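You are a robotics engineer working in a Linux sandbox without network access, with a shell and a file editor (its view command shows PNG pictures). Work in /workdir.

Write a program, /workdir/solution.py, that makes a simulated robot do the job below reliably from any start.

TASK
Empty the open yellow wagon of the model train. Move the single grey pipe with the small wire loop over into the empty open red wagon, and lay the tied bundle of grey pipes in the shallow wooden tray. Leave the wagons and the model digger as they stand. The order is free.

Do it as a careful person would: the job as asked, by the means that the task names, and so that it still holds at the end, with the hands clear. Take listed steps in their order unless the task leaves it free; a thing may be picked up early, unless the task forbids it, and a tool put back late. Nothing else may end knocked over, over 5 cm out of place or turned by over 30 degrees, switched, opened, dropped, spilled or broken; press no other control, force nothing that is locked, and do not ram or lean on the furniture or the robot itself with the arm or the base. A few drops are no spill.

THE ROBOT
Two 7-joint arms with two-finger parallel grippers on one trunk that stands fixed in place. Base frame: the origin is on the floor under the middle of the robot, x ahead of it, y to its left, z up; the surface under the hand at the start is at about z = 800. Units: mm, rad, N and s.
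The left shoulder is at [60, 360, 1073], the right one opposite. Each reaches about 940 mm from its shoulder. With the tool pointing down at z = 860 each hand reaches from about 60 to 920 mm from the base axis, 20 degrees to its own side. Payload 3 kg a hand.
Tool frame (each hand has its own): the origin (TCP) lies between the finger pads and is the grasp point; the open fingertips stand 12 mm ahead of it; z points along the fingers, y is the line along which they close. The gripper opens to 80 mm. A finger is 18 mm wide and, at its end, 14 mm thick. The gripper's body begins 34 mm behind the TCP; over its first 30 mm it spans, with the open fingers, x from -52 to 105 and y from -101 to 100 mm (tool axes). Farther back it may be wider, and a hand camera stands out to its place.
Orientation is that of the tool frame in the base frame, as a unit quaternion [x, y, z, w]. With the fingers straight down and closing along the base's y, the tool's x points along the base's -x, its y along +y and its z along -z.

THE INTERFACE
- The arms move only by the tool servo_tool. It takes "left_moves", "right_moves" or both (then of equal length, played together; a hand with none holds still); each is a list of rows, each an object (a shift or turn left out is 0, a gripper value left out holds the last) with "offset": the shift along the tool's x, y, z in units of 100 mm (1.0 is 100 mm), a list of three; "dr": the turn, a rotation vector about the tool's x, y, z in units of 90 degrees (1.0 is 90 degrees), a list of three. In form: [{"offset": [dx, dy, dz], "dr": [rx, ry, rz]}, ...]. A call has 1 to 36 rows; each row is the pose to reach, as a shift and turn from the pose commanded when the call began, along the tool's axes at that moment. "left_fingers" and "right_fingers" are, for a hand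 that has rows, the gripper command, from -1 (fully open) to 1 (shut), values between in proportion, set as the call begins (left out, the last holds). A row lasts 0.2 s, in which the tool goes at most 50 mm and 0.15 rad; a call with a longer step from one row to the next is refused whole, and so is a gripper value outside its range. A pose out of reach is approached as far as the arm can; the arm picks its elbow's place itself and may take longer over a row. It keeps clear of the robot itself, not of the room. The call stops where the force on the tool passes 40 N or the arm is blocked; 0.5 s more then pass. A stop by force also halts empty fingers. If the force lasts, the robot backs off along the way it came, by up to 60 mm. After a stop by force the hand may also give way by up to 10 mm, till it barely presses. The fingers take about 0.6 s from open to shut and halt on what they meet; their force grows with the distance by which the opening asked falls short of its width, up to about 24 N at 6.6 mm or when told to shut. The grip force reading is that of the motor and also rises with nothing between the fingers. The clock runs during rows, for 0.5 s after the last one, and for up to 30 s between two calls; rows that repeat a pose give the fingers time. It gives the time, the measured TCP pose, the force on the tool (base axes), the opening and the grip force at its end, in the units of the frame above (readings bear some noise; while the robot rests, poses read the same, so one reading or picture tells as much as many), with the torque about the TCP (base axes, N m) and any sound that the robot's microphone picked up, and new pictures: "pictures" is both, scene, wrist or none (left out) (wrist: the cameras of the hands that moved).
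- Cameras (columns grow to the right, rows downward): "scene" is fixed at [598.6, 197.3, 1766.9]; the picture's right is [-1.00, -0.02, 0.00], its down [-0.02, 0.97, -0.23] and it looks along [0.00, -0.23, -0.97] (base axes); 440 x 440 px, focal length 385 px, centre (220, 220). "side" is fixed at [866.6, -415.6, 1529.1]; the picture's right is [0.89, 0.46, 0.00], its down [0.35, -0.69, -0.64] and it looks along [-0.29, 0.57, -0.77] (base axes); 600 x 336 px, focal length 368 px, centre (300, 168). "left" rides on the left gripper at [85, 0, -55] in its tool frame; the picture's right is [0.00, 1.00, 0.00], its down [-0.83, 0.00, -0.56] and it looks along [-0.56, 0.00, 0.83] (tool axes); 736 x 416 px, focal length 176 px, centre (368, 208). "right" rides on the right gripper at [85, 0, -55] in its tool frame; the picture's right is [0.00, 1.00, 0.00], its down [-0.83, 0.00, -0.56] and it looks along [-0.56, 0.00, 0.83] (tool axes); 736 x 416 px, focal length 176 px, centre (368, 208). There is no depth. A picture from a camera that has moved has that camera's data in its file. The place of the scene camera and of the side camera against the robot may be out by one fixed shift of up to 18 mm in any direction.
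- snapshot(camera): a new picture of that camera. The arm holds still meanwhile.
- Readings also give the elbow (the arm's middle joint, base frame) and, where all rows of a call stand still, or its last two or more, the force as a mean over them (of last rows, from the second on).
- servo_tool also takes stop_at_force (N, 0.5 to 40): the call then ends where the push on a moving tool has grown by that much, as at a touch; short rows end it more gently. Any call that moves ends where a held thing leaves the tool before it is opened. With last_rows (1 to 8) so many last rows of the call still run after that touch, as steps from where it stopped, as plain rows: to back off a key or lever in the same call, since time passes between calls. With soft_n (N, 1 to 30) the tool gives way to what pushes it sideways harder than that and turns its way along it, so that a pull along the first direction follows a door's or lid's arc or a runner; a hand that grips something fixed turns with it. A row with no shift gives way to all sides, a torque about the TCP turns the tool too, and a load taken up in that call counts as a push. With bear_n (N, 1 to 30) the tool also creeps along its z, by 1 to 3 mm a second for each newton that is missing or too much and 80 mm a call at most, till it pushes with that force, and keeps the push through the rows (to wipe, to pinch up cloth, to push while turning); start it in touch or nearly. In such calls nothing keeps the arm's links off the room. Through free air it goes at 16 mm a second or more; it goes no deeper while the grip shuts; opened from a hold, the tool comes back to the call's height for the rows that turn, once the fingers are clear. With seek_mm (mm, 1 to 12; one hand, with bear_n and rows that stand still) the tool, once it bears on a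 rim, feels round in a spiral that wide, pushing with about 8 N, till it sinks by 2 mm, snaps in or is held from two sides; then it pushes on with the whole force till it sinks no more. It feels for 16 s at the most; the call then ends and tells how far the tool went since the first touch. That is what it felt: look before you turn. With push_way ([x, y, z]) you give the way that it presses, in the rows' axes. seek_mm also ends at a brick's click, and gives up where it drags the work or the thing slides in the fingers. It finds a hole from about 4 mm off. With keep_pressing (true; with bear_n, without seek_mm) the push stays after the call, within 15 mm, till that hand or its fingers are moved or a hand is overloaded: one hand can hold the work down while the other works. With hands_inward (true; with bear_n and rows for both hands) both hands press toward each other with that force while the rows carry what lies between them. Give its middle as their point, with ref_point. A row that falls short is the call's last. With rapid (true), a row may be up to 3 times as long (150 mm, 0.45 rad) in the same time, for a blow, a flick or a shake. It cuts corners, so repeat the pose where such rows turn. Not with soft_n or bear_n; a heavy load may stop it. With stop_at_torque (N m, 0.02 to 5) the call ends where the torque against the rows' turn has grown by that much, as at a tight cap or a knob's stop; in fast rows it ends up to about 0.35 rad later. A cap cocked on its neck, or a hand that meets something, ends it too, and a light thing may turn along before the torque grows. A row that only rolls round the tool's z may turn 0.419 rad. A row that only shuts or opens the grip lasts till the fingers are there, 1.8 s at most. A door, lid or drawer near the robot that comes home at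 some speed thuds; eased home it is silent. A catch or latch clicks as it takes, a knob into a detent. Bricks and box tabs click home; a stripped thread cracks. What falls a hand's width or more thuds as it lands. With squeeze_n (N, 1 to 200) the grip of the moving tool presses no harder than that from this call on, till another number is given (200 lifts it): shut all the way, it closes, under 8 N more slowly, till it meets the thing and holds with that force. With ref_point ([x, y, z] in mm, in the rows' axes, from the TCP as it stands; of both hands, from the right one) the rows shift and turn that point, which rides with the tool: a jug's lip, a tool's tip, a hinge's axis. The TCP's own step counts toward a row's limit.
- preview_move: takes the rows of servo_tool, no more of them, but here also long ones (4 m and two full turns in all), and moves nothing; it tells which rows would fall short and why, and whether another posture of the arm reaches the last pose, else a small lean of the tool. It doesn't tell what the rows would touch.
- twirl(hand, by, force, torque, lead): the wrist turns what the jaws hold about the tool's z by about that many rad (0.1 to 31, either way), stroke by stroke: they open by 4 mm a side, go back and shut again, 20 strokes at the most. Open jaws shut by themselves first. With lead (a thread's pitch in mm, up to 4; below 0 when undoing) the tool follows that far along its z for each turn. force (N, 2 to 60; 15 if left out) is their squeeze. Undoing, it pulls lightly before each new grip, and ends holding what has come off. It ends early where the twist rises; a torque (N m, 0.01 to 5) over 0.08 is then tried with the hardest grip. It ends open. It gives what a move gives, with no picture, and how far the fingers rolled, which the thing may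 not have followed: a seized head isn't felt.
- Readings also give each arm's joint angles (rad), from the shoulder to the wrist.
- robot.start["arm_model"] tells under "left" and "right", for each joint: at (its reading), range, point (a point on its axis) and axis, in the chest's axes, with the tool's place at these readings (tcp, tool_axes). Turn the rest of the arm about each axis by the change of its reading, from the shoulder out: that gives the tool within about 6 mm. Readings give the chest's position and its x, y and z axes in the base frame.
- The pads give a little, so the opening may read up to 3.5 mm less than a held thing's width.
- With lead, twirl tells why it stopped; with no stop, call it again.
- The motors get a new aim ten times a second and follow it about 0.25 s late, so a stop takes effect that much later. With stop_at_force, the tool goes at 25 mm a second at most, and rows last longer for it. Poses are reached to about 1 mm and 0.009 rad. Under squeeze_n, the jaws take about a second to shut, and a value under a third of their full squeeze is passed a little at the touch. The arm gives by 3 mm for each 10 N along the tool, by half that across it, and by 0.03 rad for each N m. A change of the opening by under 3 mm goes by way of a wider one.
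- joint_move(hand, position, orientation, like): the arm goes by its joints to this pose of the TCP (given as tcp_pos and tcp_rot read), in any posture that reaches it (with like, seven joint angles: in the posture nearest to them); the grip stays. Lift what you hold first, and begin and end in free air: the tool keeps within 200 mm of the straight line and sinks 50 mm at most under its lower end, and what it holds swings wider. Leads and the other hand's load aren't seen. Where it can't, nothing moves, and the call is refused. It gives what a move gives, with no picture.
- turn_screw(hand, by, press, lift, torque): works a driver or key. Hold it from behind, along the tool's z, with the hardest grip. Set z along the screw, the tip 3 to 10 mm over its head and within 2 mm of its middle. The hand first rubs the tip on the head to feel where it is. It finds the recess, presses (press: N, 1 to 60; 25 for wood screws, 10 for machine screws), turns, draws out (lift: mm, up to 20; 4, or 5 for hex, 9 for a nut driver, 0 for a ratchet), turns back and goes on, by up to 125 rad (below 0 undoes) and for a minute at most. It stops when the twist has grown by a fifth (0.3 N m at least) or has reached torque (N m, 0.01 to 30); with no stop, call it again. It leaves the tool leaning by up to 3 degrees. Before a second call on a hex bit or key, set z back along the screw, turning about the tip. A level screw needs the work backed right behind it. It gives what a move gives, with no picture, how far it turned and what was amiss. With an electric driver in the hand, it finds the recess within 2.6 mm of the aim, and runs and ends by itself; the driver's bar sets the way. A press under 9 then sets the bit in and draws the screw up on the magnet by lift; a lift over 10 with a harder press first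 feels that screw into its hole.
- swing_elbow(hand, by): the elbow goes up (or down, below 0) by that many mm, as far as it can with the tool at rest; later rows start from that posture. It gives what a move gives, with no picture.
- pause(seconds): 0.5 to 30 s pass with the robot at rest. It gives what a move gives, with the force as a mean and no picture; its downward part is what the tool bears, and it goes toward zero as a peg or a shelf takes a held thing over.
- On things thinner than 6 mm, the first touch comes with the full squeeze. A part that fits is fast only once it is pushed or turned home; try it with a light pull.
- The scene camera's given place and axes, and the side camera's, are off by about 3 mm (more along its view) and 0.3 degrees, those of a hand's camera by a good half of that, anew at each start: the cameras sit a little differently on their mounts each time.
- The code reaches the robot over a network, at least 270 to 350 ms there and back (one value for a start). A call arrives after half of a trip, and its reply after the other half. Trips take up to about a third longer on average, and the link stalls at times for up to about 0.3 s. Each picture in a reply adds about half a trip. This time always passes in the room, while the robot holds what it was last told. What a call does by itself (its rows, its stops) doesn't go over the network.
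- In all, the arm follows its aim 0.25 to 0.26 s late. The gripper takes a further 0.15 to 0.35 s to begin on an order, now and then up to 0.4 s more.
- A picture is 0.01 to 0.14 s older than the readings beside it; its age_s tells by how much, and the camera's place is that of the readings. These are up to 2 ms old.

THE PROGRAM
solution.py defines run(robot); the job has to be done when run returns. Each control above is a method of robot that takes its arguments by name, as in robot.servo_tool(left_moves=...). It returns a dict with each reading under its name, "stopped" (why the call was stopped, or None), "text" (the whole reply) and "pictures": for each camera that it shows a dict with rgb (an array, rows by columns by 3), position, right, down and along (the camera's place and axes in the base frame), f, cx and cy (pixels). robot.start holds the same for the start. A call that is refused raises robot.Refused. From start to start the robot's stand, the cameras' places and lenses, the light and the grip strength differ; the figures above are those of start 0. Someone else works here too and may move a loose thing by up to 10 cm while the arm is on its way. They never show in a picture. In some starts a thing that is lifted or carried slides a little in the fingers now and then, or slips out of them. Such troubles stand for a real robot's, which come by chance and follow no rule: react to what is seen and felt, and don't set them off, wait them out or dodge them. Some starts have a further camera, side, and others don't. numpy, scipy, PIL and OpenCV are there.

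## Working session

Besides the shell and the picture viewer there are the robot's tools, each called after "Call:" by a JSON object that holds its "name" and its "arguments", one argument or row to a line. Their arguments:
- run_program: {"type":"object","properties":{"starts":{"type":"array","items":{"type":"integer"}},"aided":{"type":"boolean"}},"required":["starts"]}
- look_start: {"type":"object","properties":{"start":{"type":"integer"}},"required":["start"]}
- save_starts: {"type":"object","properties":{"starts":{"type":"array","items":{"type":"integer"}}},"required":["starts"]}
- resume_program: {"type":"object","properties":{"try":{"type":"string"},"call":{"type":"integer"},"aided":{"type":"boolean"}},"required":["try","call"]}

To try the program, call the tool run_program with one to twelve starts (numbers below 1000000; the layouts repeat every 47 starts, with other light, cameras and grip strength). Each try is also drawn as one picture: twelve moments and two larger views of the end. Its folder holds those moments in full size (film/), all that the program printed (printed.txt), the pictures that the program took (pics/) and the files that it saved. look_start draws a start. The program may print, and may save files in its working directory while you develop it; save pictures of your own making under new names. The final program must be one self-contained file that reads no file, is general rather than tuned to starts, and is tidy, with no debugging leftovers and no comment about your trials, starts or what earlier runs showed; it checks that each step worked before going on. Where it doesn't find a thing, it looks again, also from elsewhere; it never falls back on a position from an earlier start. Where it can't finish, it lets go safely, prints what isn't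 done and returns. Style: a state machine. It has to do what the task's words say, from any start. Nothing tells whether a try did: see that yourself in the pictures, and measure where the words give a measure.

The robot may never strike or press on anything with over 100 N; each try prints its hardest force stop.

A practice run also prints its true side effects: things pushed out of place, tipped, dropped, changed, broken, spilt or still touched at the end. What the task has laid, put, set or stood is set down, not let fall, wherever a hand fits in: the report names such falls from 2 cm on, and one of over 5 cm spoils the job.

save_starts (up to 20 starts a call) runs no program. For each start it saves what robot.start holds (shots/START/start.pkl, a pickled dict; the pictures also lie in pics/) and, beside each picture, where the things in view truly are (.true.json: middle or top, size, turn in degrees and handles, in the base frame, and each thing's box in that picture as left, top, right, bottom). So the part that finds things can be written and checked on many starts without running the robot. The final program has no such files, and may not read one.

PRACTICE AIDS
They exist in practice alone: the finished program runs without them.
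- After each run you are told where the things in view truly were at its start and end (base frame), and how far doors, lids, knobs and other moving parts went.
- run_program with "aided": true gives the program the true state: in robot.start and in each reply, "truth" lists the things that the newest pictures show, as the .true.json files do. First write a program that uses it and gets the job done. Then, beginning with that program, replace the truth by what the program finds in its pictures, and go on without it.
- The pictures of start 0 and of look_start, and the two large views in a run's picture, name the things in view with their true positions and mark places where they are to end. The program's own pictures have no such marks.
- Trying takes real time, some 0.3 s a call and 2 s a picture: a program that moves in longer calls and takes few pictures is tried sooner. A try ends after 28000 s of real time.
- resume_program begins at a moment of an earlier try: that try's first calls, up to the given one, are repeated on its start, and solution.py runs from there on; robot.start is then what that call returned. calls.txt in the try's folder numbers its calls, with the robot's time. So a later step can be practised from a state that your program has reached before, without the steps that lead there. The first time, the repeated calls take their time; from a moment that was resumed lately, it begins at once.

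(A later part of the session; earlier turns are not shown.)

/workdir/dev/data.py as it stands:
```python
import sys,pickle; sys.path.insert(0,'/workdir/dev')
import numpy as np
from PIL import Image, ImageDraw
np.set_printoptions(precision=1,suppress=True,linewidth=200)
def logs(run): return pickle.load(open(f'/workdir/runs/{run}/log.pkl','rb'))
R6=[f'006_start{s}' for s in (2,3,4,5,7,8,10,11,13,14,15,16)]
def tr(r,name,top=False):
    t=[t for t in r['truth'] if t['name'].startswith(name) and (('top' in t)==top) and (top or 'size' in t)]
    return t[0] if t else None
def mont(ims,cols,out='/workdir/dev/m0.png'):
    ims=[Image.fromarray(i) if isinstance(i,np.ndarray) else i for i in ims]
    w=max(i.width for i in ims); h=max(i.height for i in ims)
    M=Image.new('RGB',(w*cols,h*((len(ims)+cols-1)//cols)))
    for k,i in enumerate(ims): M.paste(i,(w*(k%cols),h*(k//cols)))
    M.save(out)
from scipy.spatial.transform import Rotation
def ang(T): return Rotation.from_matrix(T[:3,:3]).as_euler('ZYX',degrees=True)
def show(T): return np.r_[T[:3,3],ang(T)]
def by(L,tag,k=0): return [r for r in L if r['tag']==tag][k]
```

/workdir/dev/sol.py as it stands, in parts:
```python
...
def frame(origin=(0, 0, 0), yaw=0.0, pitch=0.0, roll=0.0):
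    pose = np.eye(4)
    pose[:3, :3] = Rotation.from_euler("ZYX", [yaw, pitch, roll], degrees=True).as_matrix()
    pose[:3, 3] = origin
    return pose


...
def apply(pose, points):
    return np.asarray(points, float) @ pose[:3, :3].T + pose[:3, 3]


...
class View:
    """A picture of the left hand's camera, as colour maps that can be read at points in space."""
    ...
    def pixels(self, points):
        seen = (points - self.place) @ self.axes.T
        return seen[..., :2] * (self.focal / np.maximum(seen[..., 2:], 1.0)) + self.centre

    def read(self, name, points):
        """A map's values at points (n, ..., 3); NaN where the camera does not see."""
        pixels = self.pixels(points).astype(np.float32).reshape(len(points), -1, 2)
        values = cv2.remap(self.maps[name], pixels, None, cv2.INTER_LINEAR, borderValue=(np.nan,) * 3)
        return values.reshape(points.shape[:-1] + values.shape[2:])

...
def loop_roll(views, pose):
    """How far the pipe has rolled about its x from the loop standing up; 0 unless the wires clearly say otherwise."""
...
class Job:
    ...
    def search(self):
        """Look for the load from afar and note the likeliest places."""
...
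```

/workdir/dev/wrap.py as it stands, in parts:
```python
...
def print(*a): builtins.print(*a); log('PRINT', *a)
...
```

Call:
{"name": "run_program", "arguments": {
  "starts": [17,18,19,20,21,22],
  "aided": true
}}

```text
start 17: the program ran to its end; ended at 342 s after 150 calls; force stops 0; side effects: none; picture: runs/016_start17/film.png
truly, at the start (base frame, mm): pipe with the small wire loop middle [663.0, 195.0, 871.0], turned -90.0 degrees; red wagon bed top [644.0, -126.0, 852.0], turned -90.0 degrees; tied bundle of pipes middle [627.0, 183.0, 872.0], turned -90.0 degrees; pipe tray top [400.0, -150.0, 803.0], turned -90.0 degrees; lifting hook middle [658.0, -107.0, 983.0], turned to -0.0 degrees (shut 0.0, open 70.0); bucket link middle [670.0, -110.0, 1012.0], turned to 0.0 degrees (shut 0.0, open 80.0); digger coupler middle [677.0, -111.0, 996.0], turned to -0.0 degrees (shut 0.0, open 22.0); brown digger bucket middle [681.0, -113.0, 969.0], turned -117.0 degrees; bucket rocker middle [682.0, -113.0, 1019.0], turned to -0.0 degrees (shut 0.0, open 80.0); servo push rod middle [700.0, -132.0, 1043.0], turned to 0.0 degrees (shut 0.0, open 80.0); digger stick middle [721.0, -123.0, 1053.0], turned to -0.0 degrees (shut 0.0, open 28.0); stick servo horn middle [754.0, -131.0, 1048.0], turned to -0.0 degrees (shut 0.0, open 80.0); red wagon middle [644.0, -125.0, 840.0], turned -90.0 degrees; digger boom middle [767.0, -134.0, 991.0], turned to 20.0 degrees (shut 0.0, open 24.0); stick push rod middle [756.0, -130.0, 1073.0], turned to 0.0 degrees (shut 0.0, open 80.0); red wagon first wheelset middle [644.0, -241.0, 823.0], turned to 0.0 degrees (shut 0.0, open 360.0)
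truly, at the end (base frame, mm): pipe with the small wire loop middle [644.0, -117.0, 869.0], turned -91.0 degrees; red wagon bed top [644.0, -126.0, 852.0], turned -90.0 degrees; tied bundle of pipes middle [401.0, -150.0, 824.0], turned -89.0 degrees; pipe tray top [400.0, -150.0, 803.0], turned -90.0 degrees; yellow wagon middle [644.0, 178.0, 840.0], turned -90.0 degrees; yellow wagon first wheelset middle [644.0, 62.0, 823.0], turned to 0.0 degrees (shut 0.0, open 360.0); bucket link middle [670.0, -110.0, 1012.0], turned to 0.0 degrees (shut 0.0, open 80.0); yellow wagon coupling loop middle [644.0, 32.0, 833.0], turned to -0.0 degrees (shut 0.0, open 50.0); bucket rocker middle [682.0, -113.0, 1019.0], turned to -0.0 degrees (shut 0.0, open 80.0); digger coupler middle [677.0, -111.0, 996.0], turned to -0.0 degrees (shut 0.0, open 22.0); brown digger bucket middle [681.0, -113.0, 969.0], turned -117.0 degrees; red wagon fourth wheelset middle [644.0, -12.0, 823.0], turned to 0.2 degrees (shut 0.0, open 360.0); model yard hut middle [741.0, 214.0, 875.0], turned -90.0 degrees; servo push rod middle [700.0, -132.0, 1043.0], turned to 0.0 degrees (shut 0.0, open 80.0); digger stick middle [721.0, -123.0, 1053.0], turned to -0.0 degrees (shut 0.0, open 28.0); green locomotive middle [644.0, -669.0, 871.0], turned -90.0 degrees
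truly, parts that move: lifting hook turns from 0 (shut) to 70 (open) degrees: -0 at the start, -0 to -0 on the way, -0 at the end; bucket link turns from 0 (shut) to 80 (open) degrees: 0 at the start, 0 to 0 on the way, 0 at the end; digger coupler turns from 0 (shut) to 22 (open) degrees: -0 at the start, -0 to -0 on the way, -0 at the end; bucket rocker turns from 0 (shut) to 80 (open) degrees: -0 at the start, -0 to -0 on the way, -0 at the end; servo push rod turns from 0 (shut) to 80 (open) degrees: 0 at the start, 0 to 0 on the way, 0 at the end; digger stick turns from 0 (shut) to 28 (open) degrees: -0 at the start, -0 to -0 on the way, -0 at the end; stick servo horn turns from 0 (shut) to 80 (open) degrees: -0 at the start, -0 to -0 on the way, -0 at the end; digger boom turns from 0 (shut) to 24 (open) degrees: 20 at the start, 20 to 20 on the way, 20 at the end
Trouble: the tied bundle slipped out of the fingers.
Trouble: the looped pipe slipped out of the fingers.
Trouble: the looped pipe slipped out of the fingers.

start 18: the program ran to its end; ended at 391 s after 136 calls; force stops 0; side effects: none; picture: runs/016_start18/film.png
truly, at the start (base frame, mm): pipe with the small wire loop middle [763.0, 245.0, 871.0], turned -90.0 degrees; red wagon bed top [744.0, -76.0, 852.0], turned -90.0 degrees; tied bundle of pipes middle [727.0, 233.0, 872.0], turned -90.0 degrees; pipe tray top [500.0, -100.0, 803.0], turned -90.0 degrees; lifting hook middle [758.0, -57.0, 983.0], turned to -0.0 degrees (shut 0.0, open 70.0); bucket link middle [770.0, -60.0, 1012.0], turned to 0.0 degrees (shut 0.0, open 80.0); bucket rocker middle [782.0, -63.0, 1019.0], turned to -0.0 degrees (shut 0.0, open 80.0); digger coupler middle [777.0, -61.0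, 996.0], turned to -0.0 degrees (shut 0.0, open 22.0); servo push rod middle [800.0, -82.0, 1043.0], turned to 0.0 degrees (shut 0.0, open 80.0); brown digger bucket middle [781.0, -63.0, 969.0], turned -117.0 degrees; digger stick middle [821.0, -73.0, 1053.0], turned to -0.0 degrees (shut 0.0, open 28.0); yellow wagon middle [744.0, 228.0, 840.0], turned -90.0 degrees; pipe tray middle [500.0, -100.0, 810.0], turned -90.0 degrees; red wagon middle [744.0, -75.0, 840.0], turned -90.0 degrees; red wagon coupling loop middle [744.0, -222.0, 833.0], turned to -0.0 degrees (shut 0.0, open 50.0); digger boom middle [867.0, -84.0, 991.0], turned to 20.0 degrees (shut 0.0, open 24.0)
truly, at the end (base frame, mm): pipe with the small wire loop middle [687.0, 257.0, 865.0], turned -79.0 degrees; red wagon bed top [744.0, -76.0, 852.0], turned -90.0 degrees; tied bundle of pipes middle [501.0, -101.0, 824.0], turned -89.0 degrees; pipe tray top [500.0, -100.0, 803.0], turned -90.0 degrees; yellow wagon middle [721.0, 260.0, 838.0], turned -80.0 degrees; pipe tray middle [500.0, -100.0, 810.0], turned -90.0 degrees; bucket link middle [770.0, -60.0, 1012.0], turned to 0.0 degrees (shut 0.0, open 80.0); yellow wagon second wheelset middle [734.0, 197.0, 824.0], turned to 1.1 degrees (shut 0.0, open 360.0); yellow wagon coupling loop middle [748.0, 115.0, 837.0], turned to -0.0 degrees (shut 0.0, open 50.0); yellow wagon first wheelset middle [743.0, 145.0, 826.0], turned to -16.8 degrees (shut 0.0, open 360.0); digger coupler middle [777.0, -61.0, 996.0], turned to -0.0 degrees (shut 0.0, open 22.0); bucket rocker middle [782.0, -63.0, 1019.0], turned to -0.0 degrees (shut 0.0, open 80.0); brown digger bucket middle [781.0, -63.0, 969.0], turned -117.0 degrees; red wagon fourth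 wheelset middle [744.0, 38.0, 823.0], turned to 0.0 degrees (shut 0.0, open 360.0); yellow wagon third wheelset middle [712.0, 319.0, 820.0], turned to -84.2 degrees (shut 0.0, open 360.0); servo push rod middle [800.0, -82.0, 1043.0], turned to 0.0 degrees (shut 0.0, open 80.0)
truly, parts that move: lifting hook turns from 0 (shut) to 70 (open) degrees: -0 at the start, -0 to -0 on the way, -0 at the end; bucket link turns from 0 (shut) to 80 (open) degrees: 0 at the start, 0 to 0 on the way, 0 at the end; bucket rocker turns from 0 (shut) to 80 (open) degrees: -0 at the start, -0 to -0 on the way, -0 at the end; digger coupler turns from 0 (shut) to 22 (open) degrees: -0 at the start, -0 to -0 on the way, -0 at the end; servo push rod turns from 0 (shut) to 80 (open) degrees: 0 at the start, 0 to 0 on the way, 0 at the end; digger stick turns from 0 (shut) to 28 (open) degrees: -0 at the start, -0 to -0 on the way, -0 at the end; red wagon coupling loop turns from 0 (shut) to 50 (open) degrees: -0 at the start, -0 to -0 on the way, -0 at the end; digger boom turns from 0 (shut) to 24 (open) degrees: 20 at the start, 20 to 20 on the way, 20 at the end
Trouble: the looped pipe slipped out of the fingers.
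No room for the hand at the looped pipe.
No room for the hand at the looped pipe.
No room for the hand at the looped pipe.
Not done: the looped pipe is not known to lie in the red wagon.
Not done: the tied bundle is not known to lie in the wooden tray.

start 19: the program ran to its end; ended at 279 s after 128 calls; force stops 0; side effects: none; picture: runs/016_start19/film.png
truly, at the start (base frame, mm): pipe with the small wire loop middle [763.0, 195.0, 871.0], turned -90.0 degrees; red wagon bed top [744.0, -126.0, 852.0], turned -90.0 degrees; tied bundle of pipes middle [727.0, 183.0, 872.0], turned -90.0 degrees; pipe tray top [500.0, -150.0, 803.0], turned -90.0 degrees; lifting hook middle [758.0, -107.0, 983.0], turned to -0.0 degrees (shut 0.0, open 70.0); bucket link middle [770.0, -110.0, 1012.0], turned to 0.0 degrees (shut 0.0, open 80.0); red wagon coupling loop middle [744.0, -272.0, 833.0], turned to -0.0 degrees (shut 0.0, open 50.0); digger coupler middle [777.0, -111.0, 996.0], turned to -0.0 degrees (shut 0.0, open 22.0); brown digger bucket middle [781.0, -113.0, 969.0], turned -117.0 degrees; bucket rocker middle [782.0, -113.0, 1019.0], turned to -0.0 degrees (shut 0.0, open 80.0); servo push rod middle [800.0, -132.0, 1043.0], turned to 0.0 degrees (shut 0.0, open 80.0); red wagon first wheelset middle [744.0, -241.0, 823.0], turned to 0.0 degrees (shut 0.0, open 360.0); digger stick middle [821.0, -123.0, 1053.0], turned to -0.0 degrees (shut 0.0, open 28.0); red wagon middle [744.0, -125.0, 840.0], turned -90.0 degrees; digger boom middle [867.0, -134.0, 991.0], turned to 20.0 degrees (shut 0.0, open 24.0); pipe tray middle [500.0, -150.0, 810.0], turned -90.0 degrees
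truly, at the end (base frame, mm): pipe with the small wire loop middle [737.0, -114.0, 871.0], turned -90.0 degrees; red wagon bed top [744.0, -126.0, 852.0], turned -90.0 degrees; tied bundle of pipes middle [502.0, -150.0, 824.0], turned -90.0 degrees; pipe tray top [500.0, -150.0, 803.0], turned -90.0 degrees; yellow wagon middle [744.0, 178.0, 840.0], turned -90.0 degrees; yellow wagon first wheelset middle [744.0, 62.0, 823.0], turned to 0.2 degrees (shut 0.0, open 360.0); yellow wagon coupling loop middle [744.0, 31.0, 833.0], turned to -0.0 degrees (shut 0.0, open 50.0); bucket link middle [770.0, -110.0, 1012.0], turned to 0.0 degrees (shut 0.0, open 80.0); pipe tray middle [500.0, -150.0, 810.0], turned -90.0 degrees; digger coupler middle [777.0, -111.0, 996.0], turned to -0.0 degrees (shut 0.0, open 22.0); bucket rocker middle [782.0, -113.0, 1019.0], turned to -0.0 degrees (shut 0.0, open 80.0); brown digger bucket middle [781.0, -113.0, 969.0], turned -117.0 degrees; red wagon fourth wheelset middle [744.0, -12.0, 823.0], turned to 0.0 degrees (shut 0.0, open 360.0)
truly, parts that move: lifting hook turns from 0 (shut) to 70 (open) degrees: -0 at the start, -0 to -0 on the way, -0 at the end; bucket link turns from 0 (shut) to 80 (open) degrees: 0 at the start, 0 to 0 on the way, 0 at the end; red wagon coupling loop turns from 0 (shut) to 50 (open) degrees: -0 at the start, -0 to -0 on the way, -0 at the end; digger coupler turns from 0 (shut) to 22 (open) degrees: -0 at the start, -0 to -0 on the way, -0 at the end; bucket rocker turns from 0 (shut) to 80 (open) degrees: -0 at the start, -0 to -0 on the way, -0 at the end; servo push rod turns from 0 (shut) to 80 (open) degrees: 0 at the start, 0 to 0 on the way, 0 at the end; red wagon first wheelset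 turns from 0 (shut) to 360 (open) degrees: 0 at the start, 0 to 0.3 on the way, 0 at the end; digger stick turns from 0 (shut) to 28 (open) degrees: -0 at the start, -0 to -0 on the way, -0 at the end
Trouble: the looped pipe slipped out of the fingers.

start 20: the program ran to its end; ended at 261 s after 124 calls; force stops 0; side effects: none; picture: runs/016_start20/film.png
truly, at the start (base frame, mm): pipe with the small wire loop middle [663.0, 245.0, 871.0], turned -90.0 degrees; red wagon bed top [644.0, -76.0, 852.0], turned -90.0 degrees; tied bundle of pipes middle [627.0, 233.0, 872.0], turned -90.0 degrees; pipe tray top [400.0, -100.0, 803.0], turned -90.0 degrees; bucket link middle [670.0, -60.0, 1012.0], turned to 0.0 degrees (shut 0.0, open 80.0); bucket rocker middle [682.0, -63.0, 1019.0], turned to -0.0 degrees (shut 0.0, open 80.0); servo push rod middle [700.0, -82.0, 1043.0], turned to 0.0 degrees (shut 0.0, open 80.0); digger coupler middle [677.0, -61.0, 996.0], turned to -0.0 degrees (shut 0.0, open 22.0); brown digger bucket middle [681.0, -63.0, 969.0], turned -117.0 degrees; yellow wagon middle [644.0, 228.0, 840.0], turned -90.0 degrees; digger stick middle [721.0, -73.0, 1053.0], turned to -0.0 degrees (shut 0.0, open 28.0); model yard hut middle [741.0, 264.0, 875.0], turned -90.0 degrees; stick push rod middle [756.0, -80.0, 1073.0], turned to 0.0 degrees (shut 0.0, open 80.0); digger boom middle [767.0, -84.0, 991.0], turned to 20.0 degrees (shut 0.0, open 24.0); red wagon middle [644.0, -75.0, 840.0], turned -90.0 degrees; red wagon coupling loop middle [644.0, -221.0, 833.0], turned to -0.0 degrees (shut 0.0, open 50.0)
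truly, at the end (base frame, mm): pipe with the small wire loop middle [635.0, -64.0, 871.0], turned -89.0 degrees; red wagon bed top [644.0, -76.0, 852.0], turned -90.0 degrees; tied bundle of pipes middle [401.0, -99.0, 824.0], turned -90.0 degrees; pipe tray top [400.0, -100.0, 803.0], turned -90.0 degrees; lifting hook middle [658.0, -57.0, 983.0], turned to -0.0 degrees (shut 0.0, open 70.0); bucket link middle [670.0, -60.0, 1012.0], turned to 0.0 degrees (shut 0.0, open 80.0); bucket rocker middle [682.0, -63.0, 1019.0], turned to -0.0 degrees (shut 0.0, open 80.0); digger coupler middle [677.0, -61.0, 996.0], turned to -0.0 degrees (shut 0.0, open 22.0); yellow wagon middle [644.0, 228.0, 840.0], turned -90.0 degrees; brown digger bucket middle [681.0, -63.0, 969.0], turned -117.0 degrees; yellow wagon coupling loop middle [644.0, 81.0, 833.0], turned to -0.0 degrees (shut 0.0, open 50.0); yellow wagon first wheelset middle [644.0, 112.0, 823.0], turned to 0.3 degrees (shut 0.0, open 360.0); servo push rod middle [700.0, -82.0, 1043.0], turned to 0.0 degrees (shut 0.0, open 80.0); digger stick middle [721.0, -73.0, 1053.0], turned to -0.0 degrees (shut 0.0, open 28.0); red wagon fourth wheelset middle [644.0, 38.0, 823.0], turned to -1.2 degrees (shut 0.0, open 360.0); green locomotive middle [644.0, -619.0, 871.0], turned -90.0 degrees
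truly, parts that move: bucket link turns from 0 (shut) to 80 (open) degrees: 0 at the start, 0 to 0 on the way, 0 at the end; bucket rocker turns from 0 (shut) to 80 (open) degrees: -0 at the start, -0 to -0 on the way, -0 at the end; servo push rod turns from 0 (shut) to 80 (open) degrees: 0 at the start, 0 to 0 on the way, 0 at the end; digger coupler turns from 0 (shut) to 22 (open) degrees: -0 at the start, -0 to -0 on the way, -0 at the end; digger stick turns from 0 (shut) to 28 (open) degrees: -0 at the start, -0 to -0 on the way, -0 at the end; stick push rod turns from 0 (shut) to 80 (open) degrees: 0 at the start, 0 to 0 on the way, 0 at the end; digger boom turns from 0 (shut) to 24 (open) degrees: 20 at the start, 20 to 20 on the way, 20 at the end; red wagon coupling loop turns from 0 (shut) to 50 (open) degrees: -0 at the start, -0 to -0 on the way, -0 at the end
Trouble: the looped pipe slipped out of the fingers.

start 21: the program ran to its end; ended at 293 s after 130 calls; force stops 0; side effects: looped pipe tipped; picture: runs/016_start21/film.png
truly, at the start (base frame, mm): pipe with the small wire loop middle [713.0, 245.0, 871.0], turned -90.0 degrees; red wagon bed top [694.0, -76.0, 852.0], turned -90.0 degrees; tied bundle of pipes middle [677.0, 233.0, 872.0], turned -90.0 degrees; pipe tray top [450.0, -100.0, 803.0], turned -90.0 degrees; lifting hook middle [708.0, -57.0, 983.0], turned to -0.0 degrees (shut 0.0, open 70.0); pipe tray middle [450.0, -100.0, 810.0], turned -90.0 degrees; bucket link middle [720.0, -60.0, 1012.0], turned to 0.0 degrees (shut 0.0, open 80.0); digger coupler middle [727.0, -61.0, 996.0], turned to -0.0 degrees (shut 0.0, open 22.0); bucket rocker middle [732.0, -63.0, 1019.0], turned to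 -0.0 degrees (shut 0.0, open 80.0); brown digger bucket middle [731.0, -63.0, 969.0], turned -117.0 degrees; servo push rod middle [750.0, -82.0, 1043.0], turned to 0.0 degrees (shut 0.0, open 80.0); red wagon coupling loop middle [694.0, -222.0, 833.0], turned to -0.0 degrees (shut 0.0, open 50.0); digger stick middle [771.0, -73.0, 1053.0], turned to -0.0 degrees (shut 0.0, open 28.0); red wagon middle [694.0, -75.0, 840.0], turned -90.0 degrees; yellow wagon middle [694.0, 228.0, 840.0], turned -90.0 degrees; digger boom middle [817.0, -84.0, 991.0], turned to 20.0 degrees (shut 0.0, open 24.0)
truly, at the end (base frame, mm): pipe with the small wire loop middle [676.0, -69.0, 865.0], turned -88.0 degrees; red wagon bed top [694.0, -77.0, 852.0], turned -90.0 degrees; tied bundle of pipes middle [453.0, -100.0, 824.0], turned -90.0 degrees; pipe tray top [450.0, -100.0, 803.0], turned -90.0 degrees; bucket link middle [720.0, -60.0, 1012.0], turned to 0.0 degrees (shut 0.0, open 80.0); yellow wagon coupling loop middle [688.0, 91.0, 835.0], turned to -0.0 degrees (shut 0.0, open 50.0); bucket rocker middle [732.0, -63.0, 1019.0], turned to -0.0 degrees (shut 0.0, open 80.0); digger coupler middle [727.0, -61.0, 996.0], turned to -0.0 degrees (shut 0.0, open 22.0); yellow wagon first wheelset middle [691.0, 122.0, 825.0], turned to 16.8 degrees (shut 0.0, open 360.0); yellow wagon middle [700.0, 238.0, 839.0], turned -94.0 degrees; brown digger bucket middle [731.0, -63.0, 969.0], turned -117.0 degrees; pipe tray middle [450.0, -100.0, 810.0], turned -90.0 degrees; red wagon fourth wheelset middle [694.0, 38.0, 823.0], turned to 0.7 degrees (shut 0.0, open 360.0); servo push rod middle [750.0, -82.0, 1043.0], turned to 0.0 degrees (shut 0.0, open 80.0); digger stick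 middle [771.0, -73.0, 1053.0], turned to -0.0 degrees (shut 0.0, open 28.0); green locomotive middle [694.0, -619.0, 871.0], turned -90.0 degrees
truly, parts that move: lifting hook turns from 0 (shut) to 70 (open) degrees: -0 at the start, -0 to -0 on the way, -0 at the end; bucket link turns from 0 (shut) to 80 (open) degrees: 0 at the start, 0 to 0 on the way, 0 at the end; digger coupler turns from 0 (shut) to 22 (open) degrees: -0 at the start, -0 to -0 on the way, -0 at the end; bucket rocker turns from 0 (shut) to 80 (open) degrees: -0 at the start, -0 to -0 on the way, -0 at the end; servo push rod turns from 0 (shut) to 80 (open) degrees: 0 at the start, 0 to 0 on the way, 0 at the end; red wagon coupling loop turns from 0 (shut) to 50 (open) degrees: -0 at the start, -0 to -0 on the way, -0 at the end; digger stick turns from 0 (shut) to 28 (open) degrees: -0 at the start, -0 to -0 on the way, -0 at the end; digger boom turns from 0 (shut) to 24 (open) degrees: 20 at the start, 20 to 20 on the way, 20 at the end
Trouble: the looped pipe slipped out of the fingers.

start 22: the program ran to its end; ended at 307 s after 130 calls; force stops 0; side effects: none; picture: runs/016_start22/film.png
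truly, at the start (base frame, mm): pipe with the small wire loop middle [713.0, 195.0, 871.0], turned -90.0 degrees; red wagon bed top [694.0, -126.0, 852.0], turned -90.0 degrees; tied bundle of pipes middle [677.0, 183.0, 872.0], turned -90.0 degrees; pipe tray top [450.0, -150.0, 803.0], turned -90.0 degrees; lifting hook middle [708.0, -107.0, 983.0], turned to -0.0 degrees (shut 0.0, open 70.0); bucket link middle [720.0, -110.0, 1012.0], turned to 0.0 degrees (shut 0.0, open 80.0); bucket rocker middle [732.0, -113.0, 1019.0], turned to -0.0 degrees (shut 0.0, open 80.0); pipe tray middle [450.0, -150.0, 810.0], turned -90.0 degrees; digger coupler middle [727.0, -111.0, 996.0], turned to -0.0 degrees (shut 0.0, open 22.0); servo push rod middle [750.0, -132.0, 1043.0], turned to 0.0 degrees (shut 0.0, open 80.0); brown digger bucket middle [731.0, -113.0, 969.0], turned -117.0 degrees; yellow wagon middle [694.0, 178.0, 840.0], turned -90.0 degrees; digger stick middle [771.0, -123.0, 1053.0], turned to -0.0 degrees (shut 0.0, open 28.0); yellow wagon second wheelset middle [694.0, 115.0, 823.0], turned to -0.0 degrees (shut 0.0, open 360.0); red wagon middle [694.0, -125.0, 840.0], turned -90.0 degrees; red wagon coupling loop middle [694.0, -272.0, 833.0], turned to -0.0 degrees (shut 0.0, open 50.0)
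truly, at the end (base frame, mm): pipe with the small wire loop middle [686.0, -113.0, 871.0], turned -90.0 degrees; red wagon bed top [693.0, -126.0, 852.0], turned -90.0 degrees; tied bundle of pipes middle [450.0, -151.0, 824.0], turned -90.0 degrees; pipe tray top [450.0, -150.0, 803.0], turned -90.0 degrees; yellow wagon middle [694.0, 178.0, 840.0], turned -90.0 degrees; yellow wagon first wheelset middle [694.0, 62.0, 823.0], turned to 0.4 degrees (shut 0.0, open 360.0); bucket link middle [720.0, -110.0, 1012.0], turned to 0.0 degrees (shut 0.0, open 80.0); bucket rocker middle [732.0, -113.0, 1019.0], turned to -0.0 degrees (shut 0.0, open 80.0); digger coupler middle [727.0, -111.0, 996.0], turned to -0.0 degrees (shut 0.0, open 22.0); brown digger bucket middle [731.0, -113.0, 969.0], turned -117.0 degrees; red wagon fourth wheelset middle [693.0, -12.0, 823.0], turned to -1.2 degrees (shut 0.0, open 360.0); servo push rod middle [750.0, -132.0, 1043.0], turned to 0.0 degrees (shut 0.0, open 80.0); model yard hut middle [791.0, 214.0, 875.0], turned -90.0 degrees; pipe tray middle [450.0, -150.0, 810.0], turned -90.0 degrees; green locomotive middle [694.0, -669.0, 871.0], turned -90.0 degrees; digger stick middle [771.0, -123.0, 1053.0], turned to -0.0 degrees (shut 0.0, open 28.0)
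truly, parts that move: lifting hook turns from 0 (shut) to 70 (open) degrees: -0 at the start, -0 to -0 on the way, -0 at the end; bucket link turns from 0 (shut) to 80 (open) degrees: 0 at the start, 0 to 0 on the way, 0 at the end; bucket rocker turns from 0 (shut) to 80 (open) degrees: -0 at the start, -0 to -0 on the way, -0 at the end; digger coupler turns from 0 (shut) to 22 (open) degrees: -0 at the start, -0 to -0 on the way, -0 at the end; servo push rod turns from 0 (shut) to 80 (open) degrees: 0 at the start, 0 to 0 on the way, 0 at the end; digger stick turns from 0 (shut) to 28 (open) degrees: -0 at the start, -0 to -0 on the way, -0 at the end; yellow wagon second wheelset turns from 0 (shut) to 360 (open) degrees: -0 at the start, -0 to 0.1 on the way, 0.1 at the end; red wagon coupling loop turns from 0 (shut) to 50 (open) degrees: -0 at the start, -0 to -0 on the way, -0 at the end
Trouble: the looped pipe slipped out of the fingers.
```

```bash
cd /workdir; python dev/summ.py 016; grep -h -E "CWD|INJECT" runs/016_start*/out.txt; cut -c1-170 runs/016_start18/out.txt | awk '/LOCATE looped/{f=1} f' | head -75
```

```text
016_start17 Su Sc |b: L A G c3 REC L A G c7 D L |p: L A G c REC L A G c2 REC L A G c7 D L |b: L W 
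    load 1.25 0.87 1.17 1.08 0.98 1.03 0.85 1.14 | roll -30 | sag 0.75 | cloud 3138 | [0 0.6 6 0 0 174 ] spot [0 0]  [84 0 6 0 14 180] spot [11 8] 
016_start18 Su Sc |b: L A G c9 D L |p: L A L A G c2 REC L2 A Sc L A Sc L A W 
    load 1.30 1.28 1.27 1.20 1.09 1.24 1.24 1.26 | roll  | sag 0.0 | cloud 3535 3261 3862 |
016_start19 Su Sc |b: L A G c9 D L |p: L A G c6 REC L2 A G c4 D L |b: L W 
    load 1.26 1.18 1.11 0.92 1.02 0.90 1.17 | roll 0 | sag 0.25 | cloud 3033 |
016_start20 Su Sc |b: L A G c9 D L |p: L A G c2 REC L A G c7 D L |b: L W 
    load 1.30 1.14 1.20 1.18 0.99 1.15 | roll 0 | sag 1.25 | cloud 3126 |
016_start21 Su Sc |b: L A G c9 D L |p: L A G c2 REC L2 A G c7 D L |b: L W 
    load 1.22 1.10 1.16 1.05 1.08 0.93 1.09 | roll 0 | sag 3.25 | cloud 2664 | [70 0.8 7.5 -1.5 13.9 173.8] spot [11 8] 
016_start22 Su Sc |b: L A G c9 D L |p: L A G c4 REC L2 A G c5 D L |b: L W 
    load 1.31 1.26 1.27 1.07 1.25 1.09 1.27 | roll 0 | sag 3.0 | cloud 3133 | [78 0.6 6 -0.7 7 174 ] spot [11 8] 
CWD /workdir/runs/016_start17
INJECT {'looped pipe': 2}
CWD /workdir/runs/016_start18
INJECT {'looped pipe': 1}
CWD /workdir/runs/016_start19
INJECT {'looped pipe': 5}
CWD /workdir/runs/016_start20
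INJECT {'looped pipe': 1}
CWD /workdir/runs/016_start21
INJECT {'looped pipe': 1}
CWD /workdir/runs/016_start22
INJECT {'looped pipe': 3}
LOCATE looped pipe
  64 move t131.2 [ 782.5  223.3  986.1   89.8   -0.1 -179.9] o79.6 g0.0 F[-0.6, 0.2, 0.3] 
  65 look t132.3 [ 782.4  222.7  986.1   89.8   -0.2 -179.9] o79.6 g0.2 F[-0.1, 0.5, 0.4] 
  66 move t134.1 [705.4 228.7 984.4  89.8   0.1 179.8] o79.6 g0.0 F[0.4, 0.8, -0.8] 
  67 look t135.2 [705.6 228.6 984.5  89.8   0.1 179.8] o79.6 g0.0 F[0.4, 0.4, 0.4] 
    find_box yellow [743.1 223.9 -90.1] 0.53 0.25
    find_load [761.5 243.6 861.9 -90.2  -1.1   0. ] 1.27 1.27 1.27 1.21 1.21 1.21
   KNOWN yel[743.3 225.2 -89.9] red[743.9 -77.9 -90. ] woo[ 501.2 -100.4  -88.9] tie[ 500.9 -101.5  833.   -89.3   -1.2    0. ] loo[761.5 243.6 862.5 -90.2  -0.6   0. ]
APPROACH looped pipe
  68 move t144.8 [762.7 320.3 914.5  89.7  14.5 179.9] o30.1 g0.0 F[-0.3, -0.8, -0.5] 
      TRUTH pipe with the small wire loop [727.0, 232.0, 871.0] -94.0 0
  69 look t145.9 [762.2 320.  915.3  89.7  14.5 179.9] o30.1 g0.0 F[1.2, -0.4, -0.1] 
   GRASP [ 78.   0.   6.   0.  14. 180.] spot [11.  8.] way [761.8 322.1 912.7] [761.8 321.8 886.1] [761.8 321.7 878.1] [745.8 321.8 878.1] [749.8 321.7 867.7]
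CHOOSE looped pipe
   KNOWN yel[743.3 225.2 -89.9] red[743.9 -77.9 -90. ] woo[ 501.2 -100.4  -88.9] tie[ 500.9 -101.5  833.   -89.3   -1.2    0. ] loo[761.5 243.6 862.5 -90.2  -0.6   0. ]
LOCATE looped pipe
  70 move t148.1 [ 781.9  242.6  996.6   89.6    0.2 -179.6] o79.9 g0.2 F[-0.4, 0.3, 0.7] 
  71 look t149.1 [ 782.3  243.5  996.3   89.6    0.2 -179.6] o79.9 g0.0 F[0.0, -0.5, -1.0] 
  72 move t150.8 [ 725.4  242.3  994.9   89.7   -0.1 -179.9] o79.9 g0.0 F[-0.4, 0.2, 0.2] 
  73 look t151.8 [ 725.5  242.3  995.    89.6   -0.2 -180. ] o79.9 g0.0 F[0.3, 0.0, -0.7] 
    find_box yellow [743.2 225.3 -89.8] 0.53 0.22
    find_load [727.  230.6 861.4 -93.9  -1.8  -0.1] 1.20 1.20 1.20 1.13 1.13 1.13
   KNOWN yel[743.2 225.4 -89.8] red[743.9 -77.9 -90. ] woo[ 501.2 -100.4  -88.9] tie[ 500.9 -101.5  833.   -89.3   -1.2    0. ] loo[727.  230.6 862.5 -93.9  -0.6   0. ]
APPROACH looped pipe
  74 move t167.0 [733.  309.9 909.6  86.4  14.4 180. ] o30.1 g0.0 F[-0.7, 0.5, -0.2] 
  75 look t168.1 [732.9 309.3 909.7  86.4  14.3 179.9] o30.1 g0.2 F[0.3, 0.1, -0.8] 
   GRASP [ 78.   0.   6.   0.  14. 180.] spot [11.  8.] way [732.4 308.9 912.7] [732.4 308.7 886.1] [732.4 308.6 878.1] [700.5 310.8 878.1] [704.5 310.4 867.7]
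GRIP looped pipe
  76 moveG t170.5 [730.6 309.8 888.5  86.1  15.  179.8] o30.1 g0.1 F[0.3, 0.0, 0.1] 
  77 moveG t172.0 [ 731.5  309.1  887.    85.7   14.7 -179.7] o30.1 g0.1 F[-0.1, 0.4, 0.4] 
  78 moveG t173.2 [ 732.7  309.   886.7   86.3   14.6 -179.8] o30.1 g0.0 F[0.3, -0.9, 0.0] 
  79 moveG t174.7 [731.6 308.3 878.9  86.   14.5 179.5] o30.1 g0.0 F[-0.2, -0.1, 0.2] 
  80 moveG t175.9 [ 732.8  309.5  878.    86.2   14.7 -179.7] o30.1 g0.0 F[-0.5, -0.2, -0.3] 
  81 moveG t178.3 [ 701.6  310.2  880.    86.3   14.6 -179.8] o30.5 g1.3 F[0.7, -0.2, 1.2] 
      TRUTH pipe with the small wire loop [709.0, 231.0, 870.0] -89.0 5
      TRUTH yellow wagon [742.0, 228.0, 841.0] -90.0 4
  82 moveG t179.5 [700.5 310.3 878.3  85.5  14.5 179.6] o30.5 g0.7 F[0.7, -0.6, 0.3] 
      TRUTH pipe with the small wire loop [708.0, 231.0, 870.0] -89.0 2
  83 moveG t181.0 [704.6 310.3 867.1  86.1  14.9 179.9] o30.5 g0.6 F[0.9, -0.4, 0.0] 
      TRUTH pipe with the small wire loop [714.0, 231.0, 869.0] -90.0 32
  84 move t187.7 [ 705.5  310.7  867.7   87.2   14.7 -179.9] o22.8 g33.7 F[2.5, 0.5, 1.5] 
      TRUTH pipe with the small wire loop [711.0, 232.0, 869.0] -90.0 26
      TRUTH yellow wagon [740.0, 228.0, 842.0] -90.0 6
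CARRY looped pipe
  85 move t189.8 [706.  310.8 900.3  87.   14.5 179.9] o22.1 g34.4 F[2.9, -0.4, -2.2] 
      TRUTH pipe with the small wire loop [710.0, 232.0, 891.0] -89.0 17
      TRUTH yellow wagon [741.0, 233.0, 858.0] -90.0 9
  86 look t190.9 [706.  310.8 900.3  87.2  14.7 179.9] o22.1 g33.9 F[2.0, -0.8, -2.4] 
    sag 0.0
   DROP
  87 move t193.2 [704.9 310.9 901.5  86.2  14.7 179.9] o33.9 g0.2 F[-0.5, 0.0, 0.7] 
      TRUTH pipe with the small wire loop [687.0, 257.0, 865.0] -79.0 7
      TRUTH yellow wagon [721.0, 260.0, 838.0] -80.0 7
  88 move t195.6 [704.9 310.8 901.6  86.2  14.7 179.9] o0.4 g26.6 F[-1.2, 0.2, -0.7] 
CARRY looped pipe
  89 move t197.3 [ 713.4  269.   900.6   88.1   18.4 -179.7] o0.4 g25.3 F[-0.7, 0.1, 0.1] 
  90 look t198.3 [ 713.4  269.1  900.5   88.1   18.5 -179.7] o0.4 g26.3 F[-1.5, -0.3, -0.6] 
PRINT Trouble: the looped pipe slipped out of the fingers.
RECOVER looped pipe
  91 move t200.2 [ 713.7  279.6  935.1   88.1   18.4 -179.7] o0.4 g26.2 F[0.2, -0.6, -0.1] 
CHOOSE looped pipe
   KNOWN yel[743.2 225.4 -89.8] red[743.9 -77.9 -90. ] woo[ 501.2 -100.4  -88.9] tie[ 500.9 -101.5  833.   -89.3   -1.2    0. ] loo[710.7 190.9 900.6  88.    4.5   0.2]
LOCATE looped pipe
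  92 move t202.1 [ 672.6  190.6 1035.8   88.2    0.1  179.6] o79.3 g0.0 F[0.0, 0.2, -1.1] 
  93 look t203.2 [ 672.7  191.1 1035.5   88.2    0.1  179.6] o79.3 g0.1 F[-0.5, 0.0, -0.4] 
  94 move t204.9 [ 747.9  189.  1033.7   88.1    0.1 -179.8] o79.3 g0.1 F[0.3, 0.1, -0.5] 
  95 look t205.9 [ 747.9  189.1 1033.8   88.2    0.1 -179.8] o79.3 g0.1 F[-0.4, -0.3, 0.0] 
    find_box yellow [716.5 259.5 -80.5] 0.34 0.19
    find_load [687.4 253.1 854.1 -79.6  -2.1  -0. ] 1.09 1.09 1.09 1.09 1.09 1.09
   KNOWN yel[716.5 259.5 -80.5] red[743.9 -77.9 -90. ] woo[ 501.2 -100.4  -88.9] tie[ 500.9 -101.5  833.   -89.3   -1.2    0. ] loo[687.4 253.1 862.5 -79.6  -0.6   0. ]
LOCATE looped pipe
  96 move t212.5 [ 728.3  261.2 1000.1  100.    -0.3  179.8] o79.3 g0.0 F[-0.2, 0.2, -0.3] 
  97 look t213.6 [ 728.1  260.5 1000.2  100.    -0.3  179.8] o79.3 g0.1 F[0.0, -0.2, 0.2] 
  98 move t215.2 [ 648.8  246.8  999.7  100.6   -0.  -179.8] o79.3 g0.1 F[0.5, -0.6, 0.4] 
  99 look t216.3 [ 648.8  246.7  999.   100.6    0.  -179.6] o79.3 g0.0 F[0.0, 0.2, -0.8] 
```

```bash
cd /workdir; cut -c1-170 runs/016_start21/out.txt | awk '/APPROACH looped/{f=1} f' | grep -v " look t" | head -95
```

```text
APPROACH looped pipe
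  67 move t138.2 [717.6 324.9 916.1  89.5  14.6 179.6] o30.2 g0.0 F[0.1, 0.2, -0.2] 
   GRASP [ 78.   0.   6.   0.  14. 180.] spot [11.  8.] way [719.2 322.7 912.7] [719.2 322.4 886.1] [719.2 322.4 878.1] [739.2 322.2 878.1] [735.2 322.2 867.7]
GRIP looped pipe
  69 moveG t141.7 [ 720.   322.5  885.4   89.6   14.5 -179.9] o30.2 g0.1 F[-0.2, -0.5, 0.1] 
  70 moveG t142.9 [ 719.8  322.6  886.4   89.6   14.4 -180. ] o30.2 g0.1 F[0.8, 0.4, 0.2] 
  71 moveG t144.1 [ 719.5  322.4  886.3   90.    14.8 -179.8] o30.2 g0.1 F[-0.3, 0.0, -0.8] 
  72 moveG t145.5 [ 718.1  322.5  878.4   89.4   14.8 -179.9] o30.2 g0.1 F[-0.1, 0.5, 0.7] 
  73 moveG t146.7 [718.1 322.4 879.5  89.9  14.3 180. ] o30.2 g0.1 F[0.8, -0.6, -0.2] 
  74 moveG t147.8 [ 719.1  322.4  877.6   89.4   14.8 -179.9] o30.2 g0.0 F[-0.4, 0.3, -0.4] 
  75 moveG t149.6 [739.  323.5 878.4  89.8  14.8 179.6] o30.7 g1.2 F[-1.6, -0.4, 0.3] 
      TRUTH pipe with the small wire loop [738.0, 245.0, 867.0] -91.0 46
      TRUTH yellow wagon [699.0, 228.0, 843.0] -90.0 8
  76 moveG t151.1 [ 734.5  321.9  868.    89.4   14.5 -179.9] o30.7 g0.8 F[-1.3, -0.5, 0.3] 
      TRUTH pipe with the small wire loop [730.0, 244.0, 871.0] -91.0 10
      TRUTH yellow wagon [697.0, 228.0, 841.0] -90.0 3
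  77 moveG t152.3 [ 735.3  321.9  867.9   89.4   14.5 -179.9] o30.7 g0.5 F[-1.1, 0.0, 0.1] 
  78 move t158.9 [ 735.4  321.9  868.1   89.9   14.4 -179.8] o21.9 g23.1 F[-2.6, 0.4, 1.5] 
      TRUTH pipe with the small wire loop [736.0, 244.0, 869.0] -91.0 18
      TRUTH yellow wagon [700.0, 228.0, 843.0] -90.0 8
CARRY looped pipe
  79 move t161.1 [ 735.5  321.6  899.7   89.5   14.4 -179.8] o21.5 g23.1 F[-1.0, 0.6, -1.5] 
      TRUTH pipe with the small wire loop [735.0, 243.0, 890.0] -92.0 26
      TRUTH yellow wagon [699.0, 233.0, 856.0] -92.0 8
    sag 3.25
   DROP
  81 move t164.3 [ 735.9  321.5  900.7   89.9   14.4 -179.8] o34.2 g0.0 F[0.1, -0.2, -0.1] 
      TRUTH pipe with the small wire loop [706.0, 256.0, 864.0] -94.0 71
      TRUTH yellow wagon [699.0, 239.0, 839.0] -94.0 1
  82 move t166.7 [ 735.9  321.5  900.7   89.9   14.4 -179.8] o0.0 g15.6 F[1.1, -0.1, -0.5] 
CARRY looped pipe
  83 move t168.5 [721.5 284.3 901.7  89.9  21.8 179.8] o0.0 g15.7 F[-0.9, -0.8, 0.1] 
PRINT Trouble: the looped pipe slipped out of the fingers.
RECOVER looped pipe
  85 move t171.3 [722.2 295.7 934.7  90.   22.  179.8] o0.0 g15.9 F[-0.6, -0.1, 0.6] 
CHOOSE looped pipe
   KNOWN yel[695.3 225.3 -89.5] red[693.7 -76.9 -89.6] woo[451.1 -98.7 -89.6] tie[453.6 -99.5 833.  -89.7  -1.2   0. ] loo[721.7 206.7 907.1  90.    8.   -0.2]
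LOCATE looped pipe
  86 move t173.2 [ 744.9  206.2 1043.8   89.8   -0.1  179.8] o80.0 g0.1 F[0.0, -0.2, 1.0] 
  88 move t175.9 [ 683.5  205.  1038.7   89.8   -0.2 -179.8] o80.0 g0.1 F[0.1, -0.2, 0.7] 
    find_box yellow [701.4 242.3  87. ] 0.47 0.29
    find_load [714.5 249.1 853.3 -94.5  -0.2   0. ] 1.05 1.05 1.04 1.04 1.04 1.04
   KNOWN yel[701.4 242.4 -93. ] red[693.7 -76.9 -89.6] woo[451.1 -98.7 -89.6] tie[453.6 -99.5 833.  -89.7  -1.2   0. ] loo[714.5 249.1 862.5 -94.5  -0.6   0. ]
LOCATE looped pipe
  90 move t184.7 [675.2 254.  999.4  85.7   0.2 179.7] o80.0 g0.0 F[-1.0, 0.0, 0.5] 
  92 move t187.3 [736.4 248.4 998.7  85.7   0.2 180. ] o80.0 g0.0 F[0.6, 0.2, 0.2] 
    find_box yellow [700.3 237.6  85.4] 0.51 0.25
    find_load [715.  255.2 857.6 -94.5  -3.4  -0. ] 1.08 1.08 1.08 1.05 1.05 1.05
   KNOWN yel[702.4 238.  -93.4] red[693.7 -76.9 -89.6] woo[451.1 -98.7 -89.6] tie[453.6 -99.5 833.  -89.7  -1.2   0. ] loo[715.  255.2 860.  -94.5  -3.4  -0. ]
APPROACH looped pipe
  94 move t220.4 [721.7 326.8 908.1  83.7  17.1 173.6] o30.0 g0.1 F[-0.3, 0.3, 0.0] 
   GRASP [ 70.    0.8   7.5  -1.5  13.9 173.8] spot [11.  8.] way [719.9 328.1 908.2] [719.8 326.4 880.2] [719.7 325.9 872.2] [711.7 326.6 872.2] [715.7 325.7 863.3]
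GRIP looped pipe
  96 moveG t224.0 [720.4 326.8 879.7  84.2  17.6 173.8] o30.0 g0.0 F[0.6, 0.1, 1.0] 
  97 moveG t225.2 [720.3 327.1 879.6  83.9  17.3 173.8] o30.0 g0.0 F[0.9, -0.2, 0.0] 
  98 moveG t226.4 [719.3 326.  871.1  83.9  17.3 173.8] o29.8 g0.1 F[-0.2, 0.0, -0.1] 
  99 moveG t227.6 [718.9 325.  872.3  83.9  17.3 173.8] o30.1 g0.0 F[-0.5, 0.3, 0.2] 
  100 moveG t228.8 [719.3 326.  871.5  84.4  17.3 173.9] o30.1 g0.2 F[0.2, -0.4, 0.4] 
  101 moveG t230.2 [711.4 326.4 872.1  83.7  17.3 173.2] o30.1 g0.1 F[0.5, -0.3, 0.2] 
  102 moveG t231.7 [715.3 327.1 865.8  83.9  17.2 173.7] o30.1 g0.0 F[0.7, 0.0, 0.9] stopped in row 2 (left hand): the force on the tool changed by as much as was asked; 
  103 move t233.7 [715.3 327.1 865.8  83.9  17.3 173.8] o19.3 g22.7 F[-0.3, -0.1, 0.6] 
      TRUTH pipe with the small wire loop [703.0, 254.0, 865.0] -93.0 68
CARRY looped pipe
  104 move t235.8 [714.7 327.7 903.1  83.9  17.2 173.7] o19.3 g22.8 F[0.6, -0.1, -0.6] 
      TRUTH pipe with the small wire loop [703.0, 254.0, 902.0] -93.0 68
    sag 1.25
CARRY looped pipe
  106 move t238.6 [707.5 283.6 903.8  85.   19.3 174.1] o19.3 g22.9 F[-0.3, 0.0, 0.2] 
      TRUTH pipe with the small wire loop [697.0, 210.0, 905.0] -92.0 67
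    sag 0.75
CARRY looped pipe
  108 move t241.5 [695.4 218.4 904.9  86.9  18.5 173.5] o19.3 g23.1 F[-0.2, -0.4, -0.7] 
      TRUTH pipe with the small wire loop [688.0, 144.0, 905.0] -90.0 68
    sag 1.25
CARRY looped pipe
  110 move t244.2 [684.5 154.8 904.8  88.7  19.2 173.7] o19.2 g23.0 F[0.1, 0.4, -0.7] 
      TRUTH pipe with the small wire loop [679.0, 81.0, 906.0] -88.0 67
    sag 2.0
CARRY looped pipe
  112 move t247.0 [682.5  89.6 905.   89.2  18.6 173.7] o19.2 g22.6 F[0.1, -0.5, 0.3] 
      TRUTH pipe with the small wire loop [677.0, 16.0, 906.0] -88.0 68
    sag 1.75
CARRY looped pipe
  114 move t249.8 [683.5  24.9 902.7  88.7  16.  173.6] o19.2 g22.8 F[-0.6, -0.4, -0.3] 
      TRUTH pipe with the small wire loop [678.0, -49.0, 900.0] -88.0 68
    sag 2.0
CARRY looped pipe
  116 move t252.2 [683.6   5.4 902.   88.7  16.  173.6] o19.2 g23.1 F[0.3, -0.7, -0.5] 
      TRUTH pipe with the small wire loop [678.0, -69.0, 899.0] -88.0 68
    sag 2.0
    find_box red [694.1 -78.3 -90.1] 0.35 0.16
LOWER looped pipe
  118 moveG t255.5 [686.2   2.4 883.8  88.9  13.9 173.9] o19.2 g23.2 F[0.7, -0.3, 0.0] 
      TRUTH pipe with the small wire loop [680.0, -71.0, 878.0] -88.0 67
  119 moveG t258.1 [685.2   4.9 868.3  88.9  14.  173.9] o19.6 g22.7 F[0.2, 0.6, 0.5] stopped in row 9 (left hand): the force on the tool changed by as much as was asked;
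```

```bash
cd /workdir/dev; grep -h -A1 "^CARRY" ../runs/01[456]*/out.txt | grep -o " o[0-9.]* " | sort | uniq -c | tr '\n' ' '; cat > t20.py <<'E'
from data import *
from sol import *
import re
def final_views(run):
    L=logs(run); cal=View(L[0]).calibration
    T=open(f'/workdir/runs/{run}/out.txt').read().split('\n'); out=[]; ns=[]
    for l in T:
        m=re.match(r'\s+(\d+) look',l)
        if m: ns.append(int(m.group(1)))
        if 'find_load' in l: fit=np.array(re.search(r'\[([^\]]*)\]',l).group(1).split(),float)
        if 'loop_roll' in l:
            R=[r for r in L if r['n'] in ns[-2:]]; t=[tr(r,'pipe with') for r in R if 'truth' in r]; t=[x for x in t if x]
            out.append((R,[View(r,cal) for r in R],frame(fit[:3],*fit[3:]),t[0]['tilt'] if t else None))
    return out
if __name__=='__main__':
  ims=[]
  for run in sys.argv[1:]:
    for R,V,P,t in final_views(run):
        print(run,t,loop_roll(V,P))
        for r,v in zip(R,V):
            c=v.pixels(apply(P,(88,0,5))).round().astype(int)
            im=np.pad(r['pictures']['left']['rgb'],((40,40),(40,40),(0,0)))[c[1]+10:c[1]+70,c[0]+10:c[0]+70]
            ims.append(cv2.resize(im,None,fx=5,fy=5,interpolation=cv2.INTER_CUBIC))
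  mont(ims,4)
E
python t20.py 016_start{21,17,19,20}
```

```text
      8  o0.0        1  o0.1        1  o0.4        1  o18.7        1  o18.9        5  o19.1        9  o19.2        4  o19.3        5  o19.5       27  o19.6       41  o19.7       48  o19.8       50  o19.9       30  o20.0       20  o20.1       13  o20.2        1  o21.5        1  o22.1  016_start21 72 0
016_start17 36 -30
016_start19 0 0
016_start20 0 0
```

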